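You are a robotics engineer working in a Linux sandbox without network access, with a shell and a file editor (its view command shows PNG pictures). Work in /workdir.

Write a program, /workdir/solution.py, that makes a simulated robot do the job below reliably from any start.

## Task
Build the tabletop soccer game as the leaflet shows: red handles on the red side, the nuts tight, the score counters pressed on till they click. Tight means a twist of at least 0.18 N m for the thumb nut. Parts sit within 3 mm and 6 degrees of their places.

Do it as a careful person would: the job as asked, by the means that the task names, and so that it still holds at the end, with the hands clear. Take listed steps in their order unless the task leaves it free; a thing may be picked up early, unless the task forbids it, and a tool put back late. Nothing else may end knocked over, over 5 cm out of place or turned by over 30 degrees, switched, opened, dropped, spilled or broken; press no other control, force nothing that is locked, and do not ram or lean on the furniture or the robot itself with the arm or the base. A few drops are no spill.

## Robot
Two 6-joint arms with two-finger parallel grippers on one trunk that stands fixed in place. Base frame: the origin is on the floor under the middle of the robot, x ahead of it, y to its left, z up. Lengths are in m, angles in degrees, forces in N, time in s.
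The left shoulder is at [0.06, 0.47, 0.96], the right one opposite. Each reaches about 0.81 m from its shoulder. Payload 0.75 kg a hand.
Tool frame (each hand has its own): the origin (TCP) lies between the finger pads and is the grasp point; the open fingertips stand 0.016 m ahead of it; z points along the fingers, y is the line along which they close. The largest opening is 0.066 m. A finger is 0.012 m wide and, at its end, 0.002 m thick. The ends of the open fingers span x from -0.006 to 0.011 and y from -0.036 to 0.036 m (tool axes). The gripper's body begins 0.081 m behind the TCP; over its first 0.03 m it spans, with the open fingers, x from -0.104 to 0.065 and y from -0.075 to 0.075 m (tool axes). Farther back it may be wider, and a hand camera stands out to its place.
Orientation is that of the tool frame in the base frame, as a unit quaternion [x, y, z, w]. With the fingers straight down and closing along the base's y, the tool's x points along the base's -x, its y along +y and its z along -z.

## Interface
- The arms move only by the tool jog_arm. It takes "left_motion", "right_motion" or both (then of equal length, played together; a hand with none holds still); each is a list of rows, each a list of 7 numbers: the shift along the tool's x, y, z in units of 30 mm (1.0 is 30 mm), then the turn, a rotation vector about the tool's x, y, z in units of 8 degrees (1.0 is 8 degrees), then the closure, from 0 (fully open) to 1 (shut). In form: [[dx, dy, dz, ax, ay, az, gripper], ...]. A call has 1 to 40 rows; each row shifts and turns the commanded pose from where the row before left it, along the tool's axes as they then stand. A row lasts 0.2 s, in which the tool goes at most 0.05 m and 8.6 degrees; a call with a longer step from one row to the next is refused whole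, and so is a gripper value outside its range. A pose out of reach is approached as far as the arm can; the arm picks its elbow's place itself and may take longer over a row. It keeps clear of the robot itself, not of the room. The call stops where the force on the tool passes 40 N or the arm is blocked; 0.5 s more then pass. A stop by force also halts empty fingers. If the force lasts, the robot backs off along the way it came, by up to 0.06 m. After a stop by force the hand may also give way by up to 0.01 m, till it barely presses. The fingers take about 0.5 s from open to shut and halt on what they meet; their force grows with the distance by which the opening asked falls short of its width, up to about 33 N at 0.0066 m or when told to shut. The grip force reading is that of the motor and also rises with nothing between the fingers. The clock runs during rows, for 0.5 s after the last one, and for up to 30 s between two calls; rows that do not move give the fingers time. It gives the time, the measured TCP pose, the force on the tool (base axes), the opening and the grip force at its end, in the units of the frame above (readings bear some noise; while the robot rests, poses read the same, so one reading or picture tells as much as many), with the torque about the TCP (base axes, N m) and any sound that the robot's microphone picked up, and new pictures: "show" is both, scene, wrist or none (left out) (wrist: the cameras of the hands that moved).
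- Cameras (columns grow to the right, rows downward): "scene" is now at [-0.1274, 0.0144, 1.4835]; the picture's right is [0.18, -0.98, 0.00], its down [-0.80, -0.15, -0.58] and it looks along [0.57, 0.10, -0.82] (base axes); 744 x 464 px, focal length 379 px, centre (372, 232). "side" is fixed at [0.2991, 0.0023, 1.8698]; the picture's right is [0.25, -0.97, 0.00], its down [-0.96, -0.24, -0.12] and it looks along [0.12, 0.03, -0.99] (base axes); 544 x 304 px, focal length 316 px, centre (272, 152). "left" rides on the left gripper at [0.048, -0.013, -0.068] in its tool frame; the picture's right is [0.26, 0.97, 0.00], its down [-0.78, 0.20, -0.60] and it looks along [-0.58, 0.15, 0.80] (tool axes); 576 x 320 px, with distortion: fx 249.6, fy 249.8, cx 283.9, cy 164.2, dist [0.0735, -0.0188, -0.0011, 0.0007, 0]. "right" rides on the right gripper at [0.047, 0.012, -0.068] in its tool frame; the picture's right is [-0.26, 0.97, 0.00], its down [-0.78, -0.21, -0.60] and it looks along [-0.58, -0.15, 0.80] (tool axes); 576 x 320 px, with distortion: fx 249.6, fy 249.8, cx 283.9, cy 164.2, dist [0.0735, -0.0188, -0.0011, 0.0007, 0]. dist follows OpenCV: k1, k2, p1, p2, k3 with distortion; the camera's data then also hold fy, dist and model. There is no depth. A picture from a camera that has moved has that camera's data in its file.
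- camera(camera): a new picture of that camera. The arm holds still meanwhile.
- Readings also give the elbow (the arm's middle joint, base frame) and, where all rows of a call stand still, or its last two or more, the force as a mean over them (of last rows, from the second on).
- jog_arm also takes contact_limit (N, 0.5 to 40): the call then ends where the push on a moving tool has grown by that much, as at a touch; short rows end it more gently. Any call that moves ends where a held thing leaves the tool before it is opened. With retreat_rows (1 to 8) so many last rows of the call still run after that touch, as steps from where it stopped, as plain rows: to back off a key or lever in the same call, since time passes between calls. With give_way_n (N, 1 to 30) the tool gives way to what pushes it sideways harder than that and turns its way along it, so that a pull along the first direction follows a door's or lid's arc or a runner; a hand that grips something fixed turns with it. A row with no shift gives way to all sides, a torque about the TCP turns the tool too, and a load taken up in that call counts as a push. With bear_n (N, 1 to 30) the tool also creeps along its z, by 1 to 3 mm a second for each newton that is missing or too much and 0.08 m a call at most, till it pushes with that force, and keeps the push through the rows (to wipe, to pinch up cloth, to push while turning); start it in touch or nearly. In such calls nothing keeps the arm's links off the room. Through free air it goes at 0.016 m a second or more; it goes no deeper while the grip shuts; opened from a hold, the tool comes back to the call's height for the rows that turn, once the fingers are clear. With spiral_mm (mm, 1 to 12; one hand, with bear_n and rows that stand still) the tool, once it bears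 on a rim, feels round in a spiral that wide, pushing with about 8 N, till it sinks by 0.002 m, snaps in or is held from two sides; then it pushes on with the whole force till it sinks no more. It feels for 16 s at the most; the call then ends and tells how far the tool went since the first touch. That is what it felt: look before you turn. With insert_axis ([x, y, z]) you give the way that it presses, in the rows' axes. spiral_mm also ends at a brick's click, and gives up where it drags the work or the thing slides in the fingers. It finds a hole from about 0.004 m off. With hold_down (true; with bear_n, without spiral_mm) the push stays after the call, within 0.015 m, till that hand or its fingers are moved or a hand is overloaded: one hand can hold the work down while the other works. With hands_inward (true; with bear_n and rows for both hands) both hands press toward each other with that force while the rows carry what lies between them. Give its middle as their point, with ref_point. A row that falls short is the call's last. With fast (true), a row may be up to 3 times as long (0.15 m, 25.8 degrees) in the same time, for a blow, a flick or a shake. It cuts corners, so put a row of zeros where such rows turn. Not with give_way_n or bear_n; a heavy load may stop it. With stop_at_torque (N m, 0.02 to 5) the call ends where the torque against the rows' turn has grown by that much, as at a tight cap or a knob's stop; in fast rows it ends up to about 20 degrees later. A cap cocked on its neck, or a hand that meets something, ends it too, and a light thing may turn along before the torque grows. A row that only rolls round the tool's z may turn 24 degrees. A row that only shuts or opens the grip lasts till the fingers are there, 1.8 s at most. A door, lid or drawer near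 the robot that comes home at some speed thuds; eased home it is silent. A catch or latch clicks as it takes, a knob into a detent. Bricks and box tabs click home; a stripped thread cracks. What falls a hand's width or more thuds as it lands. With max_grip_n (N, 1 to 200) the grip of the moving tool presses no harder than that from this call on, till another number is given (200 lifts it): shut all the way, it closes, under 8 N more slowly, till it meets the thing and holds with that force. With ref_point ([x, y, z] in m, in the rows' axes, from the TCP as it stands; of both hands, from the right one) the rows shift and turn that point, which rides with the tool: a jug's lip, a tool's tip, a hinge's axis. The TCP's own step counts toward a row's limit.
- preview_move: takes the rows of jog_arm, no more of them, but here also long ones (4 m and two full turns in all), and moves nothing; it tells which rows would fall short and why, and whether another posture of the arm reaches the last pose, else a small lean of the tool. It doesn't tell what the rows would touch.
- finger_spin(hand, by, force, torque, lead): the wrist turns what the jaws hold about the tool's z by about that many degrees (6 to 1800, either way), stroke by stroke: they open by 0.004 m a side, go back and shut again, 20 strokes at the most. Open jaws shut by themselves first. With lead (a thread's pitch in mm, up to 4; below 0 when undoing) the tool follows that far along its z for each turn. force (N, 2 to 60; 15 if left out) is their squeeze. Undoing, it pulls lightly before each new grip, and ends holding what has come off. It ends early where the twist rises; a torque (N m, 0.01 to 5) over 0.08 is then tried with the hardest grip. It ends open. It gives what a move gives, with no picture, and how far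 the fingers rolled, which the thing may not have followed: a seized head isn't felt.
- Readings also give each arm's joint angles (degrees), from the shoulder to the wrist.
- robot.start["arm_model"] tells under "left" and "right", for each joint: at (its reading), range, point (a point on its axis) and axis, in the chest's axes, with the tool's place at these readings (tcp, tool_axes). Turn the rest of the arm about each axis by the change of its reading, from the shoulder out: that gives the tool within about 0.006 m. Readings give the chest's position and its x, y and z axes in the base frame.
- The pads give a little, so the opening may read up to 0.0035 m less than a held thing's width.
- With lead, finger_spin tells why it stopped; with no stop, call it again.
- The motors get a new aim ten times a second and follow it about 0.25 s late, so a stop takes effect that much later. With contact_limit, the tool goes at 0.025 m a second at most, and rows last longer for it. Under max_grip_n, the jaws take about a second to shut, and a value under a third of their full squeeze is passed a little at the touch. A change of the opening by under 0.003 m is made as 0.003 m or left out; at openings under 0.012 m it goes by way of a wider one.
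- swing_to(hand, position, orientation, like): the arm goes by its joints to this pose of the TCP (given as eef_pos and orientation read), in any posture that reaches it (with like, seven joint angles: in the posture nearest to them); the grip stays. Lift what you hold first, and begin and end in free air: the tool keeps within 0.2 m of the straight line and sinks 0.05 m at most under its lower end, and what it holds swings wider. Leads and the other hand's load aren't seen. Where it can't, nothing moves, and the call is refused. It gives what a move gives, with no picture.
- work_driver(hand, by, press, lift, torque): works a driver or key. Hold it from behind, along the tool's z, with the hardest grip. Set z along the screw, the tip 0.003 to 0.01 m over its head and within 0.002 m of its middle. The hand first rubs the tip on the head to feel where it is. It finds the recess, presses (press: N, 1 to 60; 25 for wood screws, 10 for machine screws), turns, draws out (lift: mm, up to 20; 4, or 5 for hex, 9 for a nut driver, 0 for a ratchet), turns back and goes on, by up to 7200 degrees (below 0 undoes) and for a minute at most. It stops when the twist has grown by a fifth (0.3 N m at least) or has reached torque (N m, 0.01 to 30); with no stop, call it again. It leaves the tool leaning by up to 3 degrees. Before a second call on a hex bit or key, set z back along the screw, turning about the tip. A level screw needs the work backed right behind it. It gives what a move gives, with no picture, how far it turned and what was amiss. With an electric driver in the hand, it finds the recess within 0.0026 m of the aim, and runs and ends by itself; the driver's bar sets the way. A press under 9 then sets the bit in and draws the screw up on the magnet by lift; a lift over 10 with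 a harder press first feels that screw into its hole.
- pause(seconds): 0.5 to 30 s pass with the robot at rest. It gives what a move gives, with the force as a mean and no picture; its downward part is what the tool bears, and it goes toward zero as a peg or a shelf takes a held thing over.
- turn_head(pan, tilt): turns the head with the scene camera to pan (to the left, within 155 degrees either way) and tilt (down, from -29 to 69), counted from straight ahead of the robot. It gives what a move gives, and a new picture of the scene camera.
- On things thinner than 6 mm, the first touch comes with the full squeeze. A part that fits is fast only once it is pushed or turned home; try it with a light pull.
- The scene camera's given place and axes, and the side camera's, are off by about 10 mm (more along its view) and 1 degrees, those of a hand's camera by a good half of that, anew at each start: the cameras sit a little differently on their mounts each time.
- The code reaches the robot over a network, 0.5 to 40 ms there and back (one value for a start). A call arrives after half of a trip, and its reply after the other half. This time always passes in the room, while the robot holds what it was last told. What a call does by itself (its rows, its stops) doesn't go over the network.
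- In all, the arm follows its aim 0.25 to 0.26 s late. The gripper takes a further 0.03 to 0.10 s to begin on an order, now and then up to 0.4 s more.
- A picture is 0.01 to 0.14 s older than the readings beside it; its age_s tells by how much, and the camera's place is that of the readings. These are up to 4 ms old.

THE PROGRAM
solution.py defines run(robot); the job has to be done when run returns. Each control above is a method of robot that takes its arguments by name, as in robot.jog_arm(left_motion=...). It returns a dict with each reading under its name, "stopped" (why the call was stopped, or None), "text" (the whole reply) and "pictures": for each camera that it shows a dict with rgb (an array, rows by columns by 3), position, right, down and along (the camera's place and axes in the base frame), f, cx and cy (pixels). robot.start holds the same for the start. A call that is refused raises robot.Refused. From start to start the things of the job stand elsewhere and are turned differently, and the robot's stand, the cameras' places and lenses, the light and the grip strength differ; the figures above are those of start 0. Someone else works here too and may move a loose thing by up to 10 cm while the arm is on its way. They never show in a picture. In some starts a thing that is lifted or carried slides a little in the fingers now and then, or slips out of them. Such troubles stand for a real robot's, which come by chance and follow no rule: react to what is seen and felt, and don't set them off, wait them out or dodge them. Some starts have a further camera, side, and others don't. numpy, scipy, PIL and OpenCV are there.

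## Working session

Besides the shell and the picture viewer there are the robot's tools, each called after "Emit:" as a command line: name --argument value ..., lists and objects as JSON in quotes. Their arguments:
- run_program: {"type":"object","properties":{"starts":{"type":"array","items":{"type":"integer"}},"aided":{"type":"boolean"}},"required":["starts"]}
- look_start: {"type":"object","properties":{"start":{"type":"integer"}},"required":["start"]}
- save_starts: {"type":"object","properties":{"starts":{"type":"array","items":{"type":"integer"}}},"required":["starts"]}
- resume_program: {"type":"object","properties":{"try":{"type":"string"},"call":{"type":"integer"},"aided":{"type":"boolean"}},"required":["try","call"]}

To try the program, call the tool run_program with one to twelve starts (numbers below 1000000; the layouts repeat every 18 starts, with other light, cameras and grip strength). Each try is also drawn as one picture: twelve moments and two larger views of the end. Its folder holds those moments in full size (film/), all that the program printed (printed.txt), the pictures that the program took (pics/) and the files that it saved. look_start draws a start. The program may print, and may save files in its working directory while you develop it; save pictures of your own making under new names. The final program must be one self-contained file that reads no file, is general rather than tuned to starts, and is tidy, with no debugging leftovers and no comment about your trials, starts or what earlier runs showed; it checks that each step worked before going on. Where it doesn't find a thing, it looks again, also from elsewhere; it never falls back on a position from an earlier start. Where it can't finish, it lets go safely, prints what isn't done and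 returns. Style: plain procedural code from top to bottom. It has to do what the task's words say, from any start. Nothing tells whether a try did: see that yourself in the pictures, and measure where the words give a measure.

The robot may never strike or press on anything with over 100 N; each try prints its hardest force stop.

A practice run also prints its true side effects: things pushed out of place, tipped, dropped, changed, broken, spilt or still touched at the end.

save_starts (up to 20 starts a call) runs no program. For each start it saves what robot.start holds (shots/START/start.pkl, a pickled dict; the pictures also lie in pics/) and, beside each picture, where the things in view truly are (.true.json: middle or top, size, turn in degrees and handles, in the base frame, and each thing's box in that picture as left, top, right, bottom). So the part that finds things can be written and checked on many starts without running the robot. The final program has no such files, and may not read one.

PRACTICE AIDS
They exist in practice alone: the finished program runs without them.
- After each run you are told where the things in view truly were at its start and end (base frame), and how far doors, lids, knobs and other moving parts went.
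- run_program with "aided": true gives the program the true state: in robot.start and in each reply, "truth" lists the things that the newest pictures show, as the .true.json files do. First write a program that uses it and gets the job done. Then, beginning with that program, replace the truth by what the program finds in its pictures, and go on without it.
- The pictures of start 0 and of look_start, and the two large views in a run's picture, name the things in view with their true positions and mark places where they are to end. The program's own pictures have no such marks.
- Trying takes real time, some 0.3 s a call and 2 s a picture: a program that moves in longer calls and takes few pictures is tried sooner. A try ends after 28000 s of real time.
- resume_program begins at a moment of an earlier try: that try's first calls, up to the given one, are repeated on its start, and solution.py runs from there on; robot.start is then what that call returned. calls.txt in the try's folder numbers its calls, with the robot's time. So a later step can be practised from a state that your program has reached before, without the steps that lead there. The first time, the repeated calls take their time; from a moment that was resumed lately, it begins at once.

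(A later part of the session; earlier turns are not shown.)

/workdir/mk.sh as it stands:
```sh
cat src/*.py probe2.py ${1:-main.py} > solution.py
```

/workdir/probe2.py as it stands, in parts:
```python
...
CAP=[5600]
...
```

View /workdir/runs/045_start105/film.png

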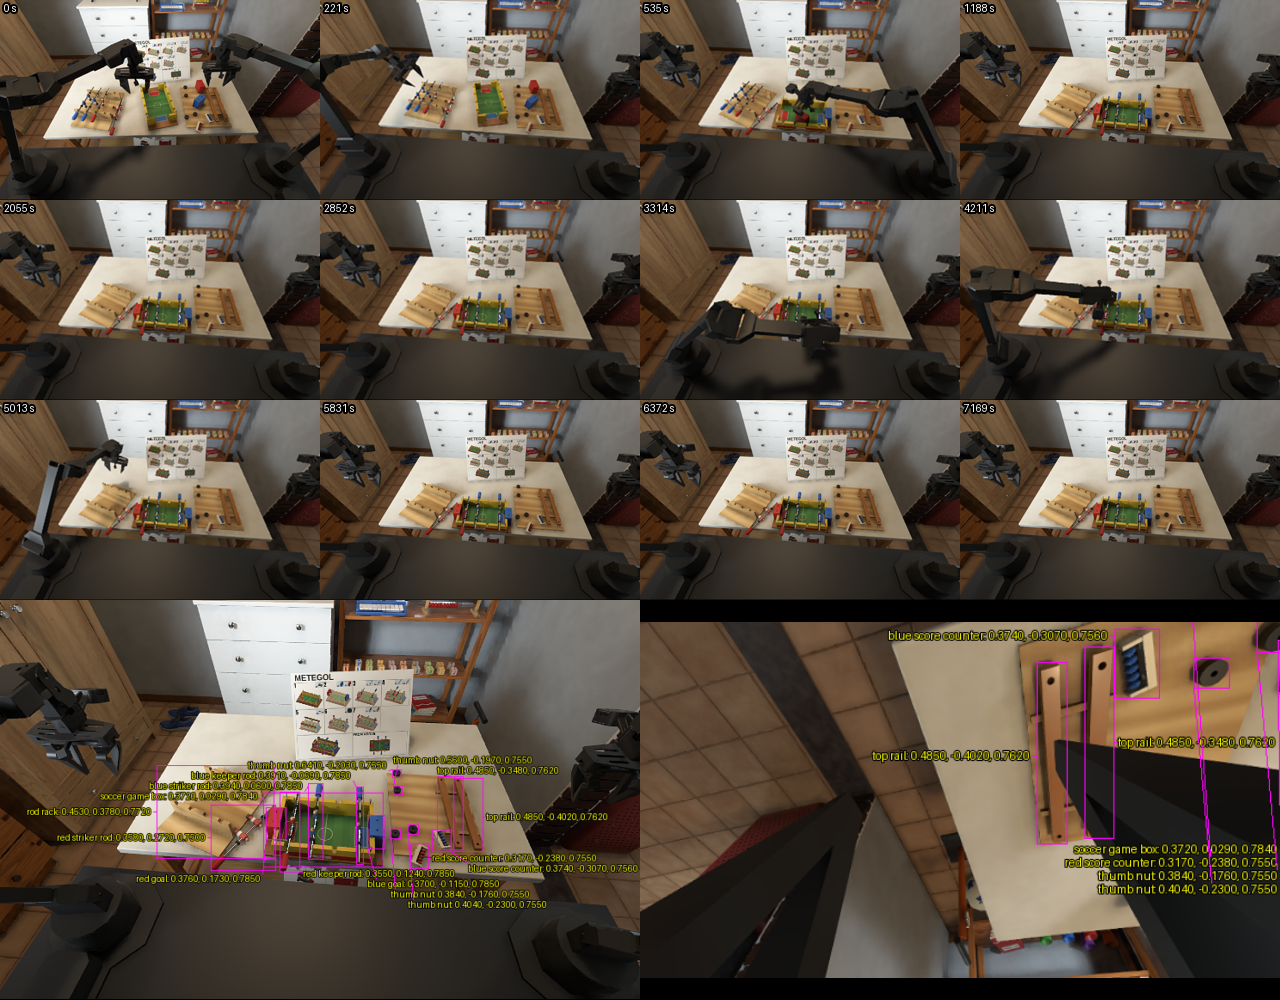

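```bash
cd /workdir; python - <<'EOF'
import cv2,numpy as np
d='runs/045_start105/'
ims=[cv2.imread(d+f) for f in ('pics/074_scene.png','film/02_535s.png','pics/1026_scene.png')]
print([i.shape for i in ims])
out=[cv2.resize(i[170:350,130:480],None,fx=2.2,fy=2.2,interpolation=cv2.INTER_CUBIC) for i in ims]
cv2.imwrite('v/v.png',np.vstack(out))
EOF
ls runs/045_start105/pics | grep png | sort -n | sed -n 1,110p | tr '\n' ' '; cat runs/045_start105/pics/121_left.json; sed -n '118,200p' runs/045_start105/calls.txt | tr '\n' ';'
```

```text
[(464, 744, 3), (400, 640, 3), (464, 744, 3)]
000_left.png 000_right.png 000_scene.png 000_side.png 008_scene.png 009_scene.png 013_left.png 017_left.png 021_left.png 025_left.png 029_left.png 033_left.png 037_left.png 047_right.png 051_right.png 055_right.png 059_right.png 063_right.png 067_right.png 070_right.png 074_scene.png 079_right.png 084_right.png 092_left.png 097_left.png 104_right.png 109_right.png 113_right.png 121_left.png 131_left.png 138_right.png 190_left.png 197_right.png 201_right.png 214_right.png 216_right.png 227_right.png 253_right.png 257_right.png 261_right.png 273_right.png 288_right.png 294_left.png 307_left.png 309_left.png 320_left.png 345_left.png 350_left.png 354_left.png 358_left.png 371_left.png 373_left.png 388_left.png 389_left.png 391_left.png 393_left.png 400_left.png 405_left.png 409_left.png 421_left.png 424_left.png 435_left.png 436_left.png 438_left.png 449_right.png 455_left.png 459_left.png 472_left.png 474_left.png 487_left.png 488_left.png 490_left.png 497_left.png 501_scene.png 505_left.png 509_left.png 515_right.png 519_right.png 524_right.png 528_right.png 532_right.png 536_right.png 540_right.png 544_right.png 552_left.png 560_right.png 564_right.png 569_right.png 576_left.png 580_left.png 584_left.png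 588_left.png 593_left.png 597_left.png 608_scene.png 612_right.png 616_right.png 620_right.png 624_right.png 628_right.png 632_right.png 636_right.png 641_right.png 648_left.png 656_right.png 660_right.png 665_right.png 672_left.png 676_left.png 680_left.png {"position": [0.4485, 0.116, 1.0351], "right": [0.9424, -0.2074, 0.2622], "down": [-0.3284, -0.7206, 0.6106], "along": [0.0623, -0.6616, -0.7472], "f": 249.6, "cx": 283.9, "cy": 164.2, "fy": 249.8, "dist": [0.0735, -0.0188, -0.0011, 0.0007, 0], "model": "radial", "age_s": 0.022}118 350.8 s jog_arm;119 351.5 s jog_arm;120 352.2 s jog_arm;121 352.9 s jog_arm;122 353.6 s jog_arm;123 354.4 s jog_arm;124 355.1 s jog_arm;125 355.8 s jog_arm;126 356.6 s jog_arm;127 357.3 s jog_arm;128 358.0 s jog_arm;129 358.9 s jog_arm;130 359.6 s jog_arm;131 360.5 s jog_arm;132 361.4 s jog_arm;133 362.3 s jog_arm;134 363.1 s jog_arm;135 363.9 s jog_arm;136 364.6 s jog_arm;137 365.3 s jog_arm;138 366.0 s jog_arm;139 366.7 s jog_arm;140 367.5 s jog_arm;141 368.2 s jog_arm;142 368.9 s jog_arm;143 369.6 s jog_arm;144 370.4 s jog_arm;145 371.1 s jog_arm;146 371.8 s jog_arm;147 372.5 s jog_arm;148 373.3 s jog_arm;149 374.0 s jog_arm;150 376.4 s jog_arm;151 377.9 s jog_arm;152 378.6 s swing_to;153 383.7 s jog_arm;154 384.4 s swing_to;155 390.2 s jog_arm;156 391.0 s swing_to;157 395.9 s jog_arm;158 397.4 s jog_arm;159 398.2 s jog_arm;160 400.4 s swing_to;161 405.4 s jog_arm;162 406.1 s swing_to;163 410.0 s jog_arm;164 411.6 s jog_arm;165 412.3 s jog_arm;166 415.3 s jog_arm;167 416.1 s swing_to;168 419.6 s jog_arm;169 420.3 s jog_arm;170 423.0 s jog_arm;171 423.7 s swing_to;172 425.5 s jog_arm;173 427.0 s jog_arm;174 428.6 s jog_arm;175 430.1 s jog_arm;176 432.1 s jog_arm;177 433.6 s jog_arm;178 435.9 s jog_arm;179 436.6 s swing_to;180 440.0 s jog_arm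;181 440.7 s jog_arm;182 445.2 s jog_arm;183 446.0 s jog_arm;184 448.8 s swing_to;185 450.5 s jog_arm;186 452.1 s jog_arm;187 453.6 s jog_arm;188 454.3 s jog_arm;189 455.0 s jog_arm;190 455.8 s jog_arm;191 456.5 s jog_arm;192 457.2 s jog_arm;193 457.9 s jog_arm;194 460.5 s jog_arm;195 461.2 s jog_arm;196 461.9 s jog_arm;197 462.7 s jog_arm;198 463.4 s jog_arm;199 464.1 s jog_arm;200 464.9 s jog_arm;
```

View /workdir/v/v.png

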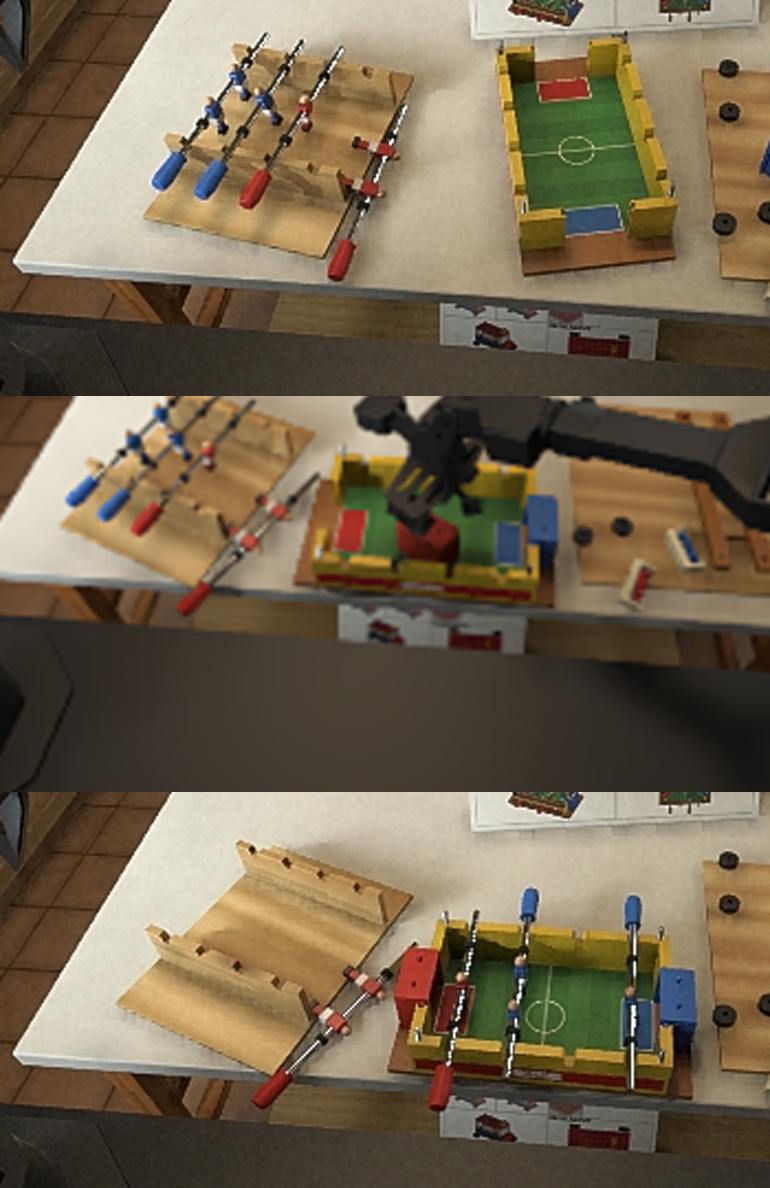

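```bash
cd /workdir; cat > m_x.py <<'EOF'
CAP[0]=520
EOF
sh mk.sh m_x.py; tail -2 solution.py | cut -c1-100; sed -n '1,118p' runs/045_start105/calls.txt | tr '\n' ';' | cut -c1200-
```

```text
def mark(r): return ('%.3f %.3f '%(r['left_eef_pos'][0],r['right_eef_pos'][1]))+'%.3f'%r['left_eef_p
CAP[0]=520
og_arm;66 209.4 s swing_to;67 214.6 s jog_arm;68 215.3 s swing_to;69 219.7 s jog_arm;70 221.0 s jog_arm;71 221.8 s jog_arm;72 231.8 s swing_to;73 234.9 s jog_arm;74 236.3 s jog_arm;75 237.0 s jog_arm;76 241.6 s swing_to;77 246.2 s jog_arm;78 246.9 s swing_to;79 251.9 s jog_arm;80 253.2 s jog_arm;81 254.0 s jog_arm;82 263.6 s swing_to;83 266.7 s jog_arm;84 268.1 s jog_arm;85 268.8 s jog_arm;86 274.6 s swing_to;87 278.8 s jog_arm;88 280.2 s jog_arm;89 280.9 s jog_arm;90 284.7 s swing_to;91 290.0 s jog_arm;92 290.7 s swing_to;93 296.8 s jog_arm;94 298.2 s jog_arm;95 298.9 s jog_arm;96 306.4 s swing_to;97 312.7 s jog_arm;98 314.3 s jog_arm;99 315.0 s swing_to;100 320.8 s jog_arm;101 322.3 s jog_arm;102 323.0 s swing_to;103 328.3 s jog_arm;104 329.0 s jog_arm;105 332.2 s swing_to;106 334.2 s jog_arm;107 335.8 s jog_arm;108 337.3 s jog_arm;109 338.8 s jog_arm;110 339.5 s jog_arm;111 342.0 s swing_to;112 343.9 s jog_arm;113 345.4 s jog_arm;114 347.0 s jog_arm;115 348.5 s jog_arm;116 349.2 s jog_arm;117 350.0 s jog_arm;118 350.8 s jog_arm;
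```

Emit:
run_program --starts '[105,87,15]' --aided true

```text
start 105: the program crashed; ended at 521 s after 218 calls; force stops 0; side effects: none; picture: runs/046_start105/film.png
truly, at the start (base frame, m): soccer game box middle [0.487, -0.002, 0.784], turned -168.0 degrees; red keeper rod middle [0.469, 0.339, 0.787], turned -99.0 degrees; blue striker rod middle [0.486, 0.444, 0.787], turned -99.0 degrees; red striker rod middle [0.415, 0.252, 0.753], turned 85.0 degrees; blue keeper rod middle [0.477, 0.39, 0.787], turned -99.0 degrees; red goal middle [0.621, -0.299, 0.783], turned -82.0 degrees; top rail middle [0.485, -0.348, 0.762], turned 0.0 degrees; blue goal middle [0.485, -0.266, 0.783], turned 43.0 degrees; top rail middle [0.485, -0.402, 0.762], turned 0.0 degrees; red score counter middle [0.317, -0.238, 0.755], turned -160.0 degrees; thumb nut middle [0.641, -0.203, 0.755], turned 36.0 degrees; thumb nut middle [0.56, -0.197, 0.755], turned -90.0 degrees; blue score counter middle [0.374, -0.307, 0.756], turned 101.0 degrees; thumb nut middle [0.384, -0.176, 0.755], turned -166.0 degrees; thumb nut middle [0.404, -0.23, 0.755], turned 3.0 degrees; soccer parts board middle [0.485, -0.3, 0.748], turned -90.0 degrees
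truly, at the end (base frame, m): soccer game box middle [0.395, 0.03, 0.784], turned -99.0 degrees; red keeper rod middle [0.45, 0.355, 0.787], turned -106.0 degrees; blue striker rod middle [0.48, 0.455, 0.787], turned -106.0 degrees; red striker rod middle [0.373, 0.271, 0.751], turned 73.0 degrees; blue keeper rod middle [0.464, 0.404, 0.787], turned -106.0 degrees; red goal middle [0.621, -0.299, 0.783], turned -82.0 degrees; top rail middle [0.485, -0.348, 0.762], turned 0.0 degrees; blue goal middle [0.485, -0.266, 0.783], turned 43.0 degrees; top rail middle [0.485, -0.402, 0.762], turned 0.0 degrees; red score counter middle [0.317, -0.238, 0.755], turned -160.0 degrees; thumb nut middle [0.641, -0.203, 0.755], turned 36.0 degrees; thumb nut middle [0.56, -0.197, 0.755], turned -90.0 degrees; blue score counter middle [0.374, -0.307, 0.756], turned 108.0 degrees; thumb nut middle [0.535, -0.128, 0.747], turned 13.0 degrees; thumb nut middle [0.404, -0.23, 0.755], turned 3.0 degrees; soccer parts board middle [0.485, -0.3, 0.748], turned -90.0 degrees
Traceback (most recent call last):
  File "solution.py", line 2346, in run
    place_box()
    ~~~~~~~~~^^
  File "solution.py", line 2253, in place_box
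    persist("box", bring_box)
    ~~~~~~~^^^^^^^^^^^^^^^^^^
  File "solution.py", line 2213, in persist
    if step(*arguments):
       ~~~~^^^^^^^^^^^^
  File "solution.py", line 1929, in bring_box
    drag_box(way, holds)
    ~~~~~~~~^^^^^^^^^^^^
  File "solution.py", line 1876, in drag_box
    settle(hand, pose(moved) @ holds[hand][0], 1.5)
    ~~~~~~^^^^^^^^^^^^^^^^^^^^^^^^^^^^^^^^^^^^^^^^^
  File "solution.py", line 314, in settle
    regain_aim(hand)
    ~~~~~~~~~~^^^^^^
  File "solution.py", line 358, in regain_aim
    reply = call("swing_to", hand=hand, position=list(T[:3, 3]), orientation=list(Rotation.from_matrix(T[:3, :3]).as_quat()),
  File "solution.py", line 191, in call
    STATE["reply"] = getattr(STATE["robot"], control)(**arguments)
                     ~~~~~~~~~~~~~~~~~~~~~~~~~~~~~~~~^^^^^^^^^^^^^
  File "solution.py", line 2364, in f
    if r.get('clock',0)>CAP[0]: raise TimeoutError('dev cap')
                                ^^^^^^^^^^^^^^^^^^^^^^^^^^^^^
TimeoutError: dev cap

start 87: the program crashed; ended at 523 s after 240 calls; force stops 0; side effects: none; picture: runs/046_start87/film.png
truly, at the start (base frame, m): soccer game box middle [0.487, -0.002, 0.784], turned -168.0 degrees; red keeper rod middle [0.469, 0.339, 0.787], turned -99.0 degrees; blue striker rod middle [0.486, 0.444, 0.787], turned -99.0 degrees; red striker rod middle [0.415, 0.252, 0.753], turned 85.0 degrees; blue keeper rod middle [0.477, 0.39, 0.787], turned -99.0 degrees; red goal middle [0.621, -0.299, 0.783], turned -82.0 degrees; top rail middle [0.485, -0.348, 0.762], turned 0.0 degrees; blue goal middle [0.485, -0.266, 0.783], turned 43.0 degrees; top rail middle [0.485, -0.402, 0.762], turned 0.0 degrees; red score counter middle [0.317, -0.238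, 0.755], turned -160.0 degrees; thumb nut middle [0.641, -0.203, 0.755], turned 36.0 degrees; thumb nut middle [0.56, -0.197, 0.755], turned -90.0 degrees; blue score counter middle [0.374, -0.307, 0.756], turned 101.0 degrees; thumb nut middle [0.384, -0.176, 0.755], turned -166.0 degrees; thumb nut middle [0.404, -0.23, 0.755], turned 3.0 degrees; soccer parts board middle [0.485, -0.3, 0.748], turned -90.0 degrees
truly, at the end (base frame, m): soccer game box middle [0.37, 0.019, 0.784], turned -90.0 degrees; red keeper rod middle [0.469, 0.339, 0.787], turned -99.0 degrees; blue striker rod middle [0.486, 0.444, 0.787], turned -99.0 degrees; red striker rod middle [0.415, 0.252, 0.753], turned 85.0 degrees; blue keeper rod middle [0.477, 0.39, 0.787], turned -99.0 degrees; red goal middle [0.621, -0.299, 0.783], turned -82.0 degrees; top rail middle [0.485, -0.348, 0.762], turned 0.0 degrees; blue goal middle [0.369, -0.125, 0.786], turned 90.0 degrees; top rail middle [0.485, -0.402, 0.762], turned 0.0 degrees; red score counter middle [0.317, -0.238, 0.755], turned -160.0 degrees; thumb nut middle [0.641, -0.203, 0.755], turned 37.0 degrees; thumb nut middle [0.56, -0.197, 0.755], turned -90.0 degrees; blue score counter middle [0.374, -0.307, 0.756], turned 102.0 degrees; thumb nut middle [0.384, -0.176, 0.755], turned -166.0 degrees; thumb nut middle [0.404, -0.23, 0.755], turned 3.0 degrees; soccer parts board middle [0.485, -0.3, 0.748], turned -90.0 degrees
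Traceback (most recent call last):
  File "solution.py", line 2347, in run
    assemble()
    ~~~~~~~~^^
  File "solution.py", line 2326, in assemble
    if not persist(part["name"], advance, part, times=24):
           ~~~~~~~^^^^^^^^^^^^^^^^^^^^^^^^^^^^^^^^^^^^^^^
  File "solution.py", line 2213, in persist
    if step(*arguments):
       ~~~~^^^^^^^^^^^^
  File "solution.py", line 2310, in advance
    move(part)
    ~~~~^^^^^^
  File "solution.py", line 2267, in move
    pick_up(part, hop)
    ~~~~~~~^^^^^^^^^^^
  File "solution.py", line 1660, in pick_up
    take_hold(thing, hop)
    ~~~~~~~~~^^^^^^^^^^^^
  File "solution.py", line 1627, in take_hold
    travel(hand, headroom(hop["before"] @ grasp, OPEN, 0.025))
    ~~~~~~^^^^^^^^^^^^^^^^^^^^^^^^^^^^^^^^^^^^^^^^^^^^^^^^^^^^
  File "solution.py", line 1199, in travel
    follow({hand: np.vstack([joints_for(hand, line(here, A, 0.02)), across - arm["offsets"], joints_for(hand, line(B, T, 0.02))])})
    ~~~~~~^^^^^^^^^^^^^^^^^^^^^^^^^^^^^^^^^^^^^^^^^^^^^^^^^^^^^^^^^^^^^^^^^^^^^^^^^^^^^^^^^^^^^^^^^^^^^^^^^^^^^^^^^^^^^^^^^^^^^^^^^
  File "solution.py", line 281, in follow
    command({hand: commands_for(hand, path, rest) for hand, path in paths.items()}, **options)
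    ~~~~~~~^^^^^^^^^^^^^^^^^^^^^^^^^^^^^^^^^^^^^^^^^^^^^^^^^^^^^^^^^^^^^^^^^^^^^^^^^^^^^^^^^^^
  File "solution.py", line 267, in command
    reply = call("jog_arm", **{hand + "_motion": rows[hand][first:first + 40] for hand in aims}, **options)
  File "solution.py", line 191, in call
    STATE["reply"] = getattr(STATE["robot"], control)(**arguments)
                     ~~~~~~~~~~~~~~~~~~~~~~~~~~~~~~~~^^^^^^^^^^^^^
  File "solution.py", line 2364, in f
    if r.get('clock',0)>CAP[0]: raise TimeoutError('dev cap')
                                ^^^^^^^^^^^^^^^^^^^^^^^^^^^^^
TimeoutError: dev cap

start 15: the program crashed; ended at 520 s after 235 calls; force stops 0; side effects: none; picture: runs/046_start15/film.png
truly, at the start (base frame, m): soccer game box middle [0.487, -0.002, 0.784], turned -168.0 degrees; red keeper rod middle [0.469, 0.339, 0.787], turned -99.0 degrees; blue striker rod middle [0.486, 0.445, 0.787], turned -99.0 degrees; red striker rod middle [0.415, 0.252, 0.753], turned 85.0 degrees; blue keeper rod middle [0.477, 0.39, 0.787], turned -99.0 degrees; red goal middle [0.621, -0.299, 0.783], turned -82.0 degrees; top rail middle [0.485, -0.348, 0.762], turned 0.0 degrees; blue goal middle [0.486, -0.266, 0.783], turned 43.0 degrees; top rail middle [0.485, -0.402, 0.762], turned 0.0 degrees; red score counter middle [0.317, -0.238, 0.755], turned -160.0 degrees; thumb nut middle [0.641, -0.203, 0.755], turned 37.0 degrees; thumb nut middle [0.56, -0.197, 0.755], turned -90.0 degrees; blue score counter middle [0.374, -0.307, 0.756], turned 101.0 degrees; thumb nut middle [0.384, -0.176, 0.755], turned -166.0 degrees; thumb nut middle [0.404, -0.23, 0.755], turned 3.0 degrees; soccer parts board middle [0.485, -0.3, 0.748], turned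 -90.0 degrees
truly, at the end (base frame, m): soccer game box middle [0.373, 0.019, 0.784], turned -91.0 degrees; red keeper rod middle [0.469, 0.339, 0.787], turned -99.0 degrees; blue striker rod middle [0.486, 0.445, 0.787], turned -99.0 degrees; red striker rod middle [0.415, 0.252, 0.753], turned 85.0 degrees; blue keeper rod middle [0.477, 0.39, 0.787], turned -99.0 degrees; red goal middle [0.621, -0.299, 0.783], turned -82.0 degrees; top rail middle [0.485, -0.348, 0.762], turned 0.0 degrees; blue goal middle [0.371, -0.125, 0.786], turned 89.0 degrees; top rail middle [0.485, -0.402, 0.762], turned 0.0 degrees; red score counter middle [0.317, -0.238, 0.755], turned -160.0 degrees; thumb nut middle [0.641, -0.203, 0.755], turned 37.0 degrees; thumb nut middle [0.56, -0.197, 0.755], turned -90.0 degrees; blue score counter middle [0.374, -0.307, 0.756], turned 95.0 degrees; thumb nut middle [0.384, -0.176, 0.755], turned -166.0 degrees; thumb nut middle [0.404, -0.23, 0.755], turned 3.0 degrees; rod rack middle [0.476, 0.364, 0.772], turned -99.0 degrees
Traceback (most recent call last):
  File "solution.py", line 2347, in run
    assemble()
    ~~~~~~~~^^
  File "solution.py", line 2326, in assemble
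    if not persist(part["name"], advance, part, times=24):
           ~~~~~~~^^^^^^^^^^^^^^^^^^^^^^^^^^^^^^^^^^^^^^^
  File "solution.py", line 2213, in persist
    if step(*arguments):
       ~~~~^^^^^^^^^^^^
  File "solution.py", line 2287, in advance
    if not locate(part):
           ~~~~~~^^^^^^
  File "solution.py", line 1300, in locate
    if thing["T"] is not None and look_for(thing):
                                  ~~~~~~~~^^^^^^^
  File "solution.py", line 1278, in look_for
    view = look_at(sample_points(thing, thing["T"]), 0.16 + 0.5 * size + 0.4 * (within - 0.035), [thing])
  File "solution.py", line 1269, in look_at
    travel(hand, tools[cost.argmin()])
    ~~~~~~^^^^^^^^^^^^^^^^^^^^^^^^^^^^
  File "solution.py", line 1185, in travel
    regain_aim(hand)
    ~~~~~~~~~~^^^^^^
  File "solution.py", line 358, in regain_aim
    reply = call("swing_to", hand=hand, position=list(T[:3, 3]), orientation=list(Rotation.from_matrix(T[:3, :3]).as_quat()),
  File "solution.py", line 191, in call
    STATE["reply"] = getattr(STATE["robot"], control)(**arguments)
                     ~~~~~~~~~~~~~~~~~~~~~~~~~~~~~~~~^^^^^^^^^^^^^
  File "solution.py", line 2364, in f
    if r.get('clock',0)>CAP[0]: raise TimeoutError('dev cap')
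                                ^^^^^^^^^^^^^^^^^^^^^^^^^^^^^
TimeoutError: dev cap
```

```bash
cd /workdir; ls; wc -l src/*; cat runs/046_start105/log.txt | cut -c1-260 | head -150
```

```text
__pycache__
cache
cal14.pkl
dev.py
e1.py
e2.py
e3.py
ed.py
final.py
geo.py
lg.sh
m_0.py
m_box.py
m_x.py
main.py
mem.log
mk.sh
mkcache.py
mkfinal.py
old
pics
probe2.py
runs
seg.sh
shapefit.py
shots
solution.py
src
st_box.py
st_enter.py
st_feel.py
start0
sum.sh
t.py
t_box.py
t_ck.py
t_f49.py
t_fake.py
t_g37.py
t_goal.py
t_j.py
t_lay.py
t_nut.py
t_nuts.py
t_nutstart.py
t_plan.py
t_r15.py
t_railset.py
t_railview.py
t_survey.py
t_trim.py
t_twin.py
t_v.py
t_w60.py
truth.py
util.py
v
vv.py
zoom.py
   140 src/a_geometry.py
   252 src/b_arms.py
   261 src/c_vision.py
   215 src/d_parts.py
   259 src/e_seeing.py
   261 src/f_moving.py
   189 src/h_planning.py
   201 src/i_handling.py
   152 src/ii_box.py
   265 src/j_fitting.py
   155 src/k_job.py
  2350 total
   TRUE 1 top rail [ 0.48 -0.4   0.76] 0.0 0 moved 54
   TRUE 1 thumb nut [ 0.56 -0.2   0.76] -90.0 0 moved 81
   TRUE 1 thumb nut [ 0.38 -0.18  0.76] -166.0 0 moved 177
   TRUE 1 thumb nut [ 0.4  -0.23  0.76] 3.0 0 moved 58
way round 0.4098113179206848
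== checkpoint cal call 57 clock 146.4 cpu 54
    seen red goal 1.42 (622.5 -321.5 749.0 yaw 97.8 tilt 0.5) [1. 2. 1.]
look red goal 1.42 (622.5 -321.5 749.0 yaw 97.8 tilt 0.5)
 v1
    seen blue goal 1.65 (498.5 -256.0 749.6 yaw -137.5 tilt 0.6) [-1.  0.  2.]
look blue goal 1.65 (498.5 -256.0 749.6 yaw -137.5 tilt 0.6)
    seen board 1.57 (482.4 -303.2 739.5 yaw -90.4 tilt 0.1) [ 2. -1. -0.]
    seen red counter 1.34 (320.7 -226.5 757.4 yaw 15.9 tilt 98.4) [-1.  2.  0.]
    seen blue counter 1.44 (368.1 -295.6 755.4 yaw 102.0 tilt 91.4) [-2.  2. -2.]
    seen nut 2 1.64 (403.3 -233.0 748.8 yaw -7.5 tilt 2.0) [3. 1. 1.]
 v2
    seen red keeper rod 1.32 (489.7 331.1 797.2 yaw -99.8 tilt 10.9) [ 1. -1. -1.]
look red keeper rod 1.32 (489.7 331.1 797.2 yaw -99.8 tilt 10.9)
    seen rack 1.44 (477.9 361.2 739.8 yaw -100.0 tilt 0.3) [-2.  0. -0.]
    seen blue striker rod 1.24 (508.6 438.3 797.4 yaw -100.0 tilt 0.4) [ 1. -0. -1.]
    seen blue keeper rod 1.34 (499.0 385.7 797.2 yaw -100.1 tilt 10.5) [ 0. -1. -1.]
 v3
    seen red striker rod 1.18 (435.6 237.6 750.1 yaw 82.8 tilt 107.1) [-2. -1.  2.]
look red striker rod 1.18 (435.6 237.6 750.1 yaw 82.8 tilt 107.1)
 v4
    seen rail 1 1.47 (483.1 -404.2 757.0 yaw -0.5 tilt 0.3) [-8. 10. 10.]
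look rail 1 1.47 (483.1 -404.2 757.0 yaw -0.5 tilt 0.3)
    seen rail 2 1.48 (483.9 -350.3 757.5 yaw -0.4 tilt 0.2) [-5.  7.  9.]
 v5
    way round nut 1 1.68 1.69 False
    seen nut 1 1.69 (386.0 -172.2 742.3 yaw 171.3 tilt 17.7) [ 4.  4. -6.]
look nut 1 1.69 (386.0 -172.2 742.3 yaw 171.3 tilt 17.7)
    seen box 1.62 (487.5 -5.8 740.7 yaw -168.6 tilt 0.2) [ 1. -0.  1.]
    way round nut 4 1.34 1.33 True
 v6
    seen nut 3 1.77 (640.4 -205.6 746.9 yaw 7.6 tilt 3.2) [-6.  4.  7.]
look nut 3 1.77 (640.4 -205.6 746.9 yaw 7.6 tilt 3.2)
 v7
    seen nut 4 1.7 (558.6 -200.7 750.4 yaw 141.5 tilt 2.4) [ 4. -2. -2.]
look nut 4 1.7 (558.6 -200.7 750.4 yaw 141.5 tilt 2.4)
 v8
== checkpoint stock call 93 clock 291.5 cpu 99
look box 1.63 (486.4 -6.0 740.0 yaw -168.5 tilt 0.1)
 v9
drag to (395.0 30.0 740.0 yaw -98.0 tilt 0.0) 31 reach 0.543 []
  stud left 1.63 [0.64 0.3  0.55]
    settle 3 2.1 0.13
  stud right 1.52 [ 0.76  0.86 -0.45]
    settle 1 0.6 0.13
   TRUE 122 soccer game box [0.49 0.01 0.78] -167.0 0 moved 8
   TRUE 124 soccer game box [0.49 0.01 0.78] -166.0 0 moved 6
   TRUE 126 soccer game box [0.49 0.02 0.78] -165.0 0 moved 5
   TRUE 128 soccer game box [0.49 0.02 0.78] -162.0 0 moved 5
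   TRUE 130 soccer game box [0.49 0.03 0.78] -159.0 0 moved 5
   TRUE 132 soccer game box [0.49 0.03 0.78] -155.0 0 moved 4
   TRUE 134 soccer game box [0.48 0.03 0.78] -151.0 0 moved 5
   TRUE 136 soccer game box [0.48 0.03 0.78] -147.0 0 moved 7
   TRUE 137 soccer game box [0.47 0.03 0.78] -144.0 0 moved 5
   TRUE 138 soccer game box [0.47 0.03 0.78] -141.0 0 moved 5
   TRUE 139 soccer game box [0.47 0.04 0.79] -138.0 0 moved 4
   TRUE 140 soccer game box [0.46 0.04 0.78] -135.0 0 moved 5
   TRUE 141 soccer game box [0.45 0.04 0.79] -131.0 0 moved 7
   TRUE 142 soccer game box [0.45 0.04 0.79] -128.0 0 moved 6
   TRUE 143 soccer game box [0.44 0.04 0.78] -124.0 0 moved 6
   TRUE 143 red striker rod [0.41 0.25 0.75] 83.0 106 moved 5
   TRUE 144 soccer game box [0.43 0.04 0.78] -121.0 0 moved 6
   TRUE 144 red keeper rod [0.46 0.34 0.79] -102.0 11 moved 9
   TRUE 144 blue striker rod [0.48 0.45 0.79] -102.0 3 moved 5
   TRUE 144 red striker rod [0.4  0.26 0.75] 76.0 104 moved 14
   TRUE 144 blue keeper rod [0.47 0.4  0.79] -102.0 11 moved 6
   TRUE 144 rod rack [0.47 0.37 0.77] -102.0 0 moved 8
   TRUE 145 soccer game box [0.43 0.03 0.78] -117.0 0 moved 8
   TRUE 145 red keeper rod [0.45 0.35 0.79] -104.0 11 moved 10
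   TRUE 145 blue striker rod [0.48 0.45 0.79] -105.0 3 moved 5
   TRUE 145 red striker rod [0.38 0.27 0.75] 76.0 101 moved 17
   TRUE 145 blue keeper rod [0.47 0.4  0.79] -104.0 11 moved 8
   TRUE 146 soccer game box [0.42 0.03 0.79] -112.0 0 moved 7
   TRUE 146 red keeper rod [0.45 0.35 0.79] -106.0 11 moved 6
   TRUE 146 red striker rod [0.37 0.27 0.75] 74.0 99 moved 10
   TRUE 146 blue keeper rod [0.46 0.4  0.79] -106.0 11 moved 5
   TRUE 147 soccer game box [0.41 0.03 0.78] -108.0 0 moved 9
   TRUE 148 soccer game box [0.4  0.03 0.78] -104.0 0 moved 8
   TRUE 149 soccer game box [0.4  0.03 0.78] -99.0 0 moved 7
   TRUE 159 rod rack [0.46 0.38 0.77] -107.0 0 moved 13
    seen box 1.55 (394.9 27.0 739.5 yaw -98.9 tilt 0.2) [ 0. -3. -0.]
look box 1.55 (394.9 27.0 739.5 yaw -98.9 tilt 0.2)
    forget red striker rod (435.6 237.6 750.1 yaw 82.8 tilt 107.1)
 v10
drag to (375.0 20.0 740.0 yaw -90.0 tilt 0.0) 31 reach 0.539 ['nut 1']
look nut 1 1.75 (386.3 -172.2 741.5 yaw 172.0 tilt 16.4)
 v11
aside nut 1 right 0.1 3 15 w27 (534.2 -131.4 740.1 yaw 81.1 tilt 0.0)
  hover 1.49 [ -2.6  -7.    4.9 -16.    3.5  -0.3]
 v12
    settle 0 0.8 0.34
    feel 0.3/3 0.8/2 0.3/2 -0.1/2 -0.0/3 -0.8/3 drift [-0.1 -0.5]
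  lower [ 0.1  0.  -0.3]
  down [ 0.1  0.  -0.3 -0.1 -0.1 -0.2] [-0.8, -0.6, 3.0]
  shut 0.0256 [1.7, 1.3, 7.1]
  in hand 1.8 [ 0.3  0.2 -0.4 -0.6  1.   0.1] v13    settle 3 0.8 0.26
    feel -1.1/1 0.6/3 2.2/6 drift [-0.5  0. ]
  lower [ 0.2 -0.3  1. ]
  set down
   TRUE 198 thumb nut [ 0.54 -0.13  0.75] 13.0 0 moved 74
look box 1.58 (395.6 27.0 739.7 yaw -98.9 tilt 0.0)
 v14
drag to (375.0 20.0 740.0 yaw -90.0 tilt 0.0) 31 reach 0.539 []
  stud left 1.49 [-0.54 -0.77  0.55]
    settle 0 0.4 0.42
  stud right 1.69 [-0.12  0.56 -0.07]
```

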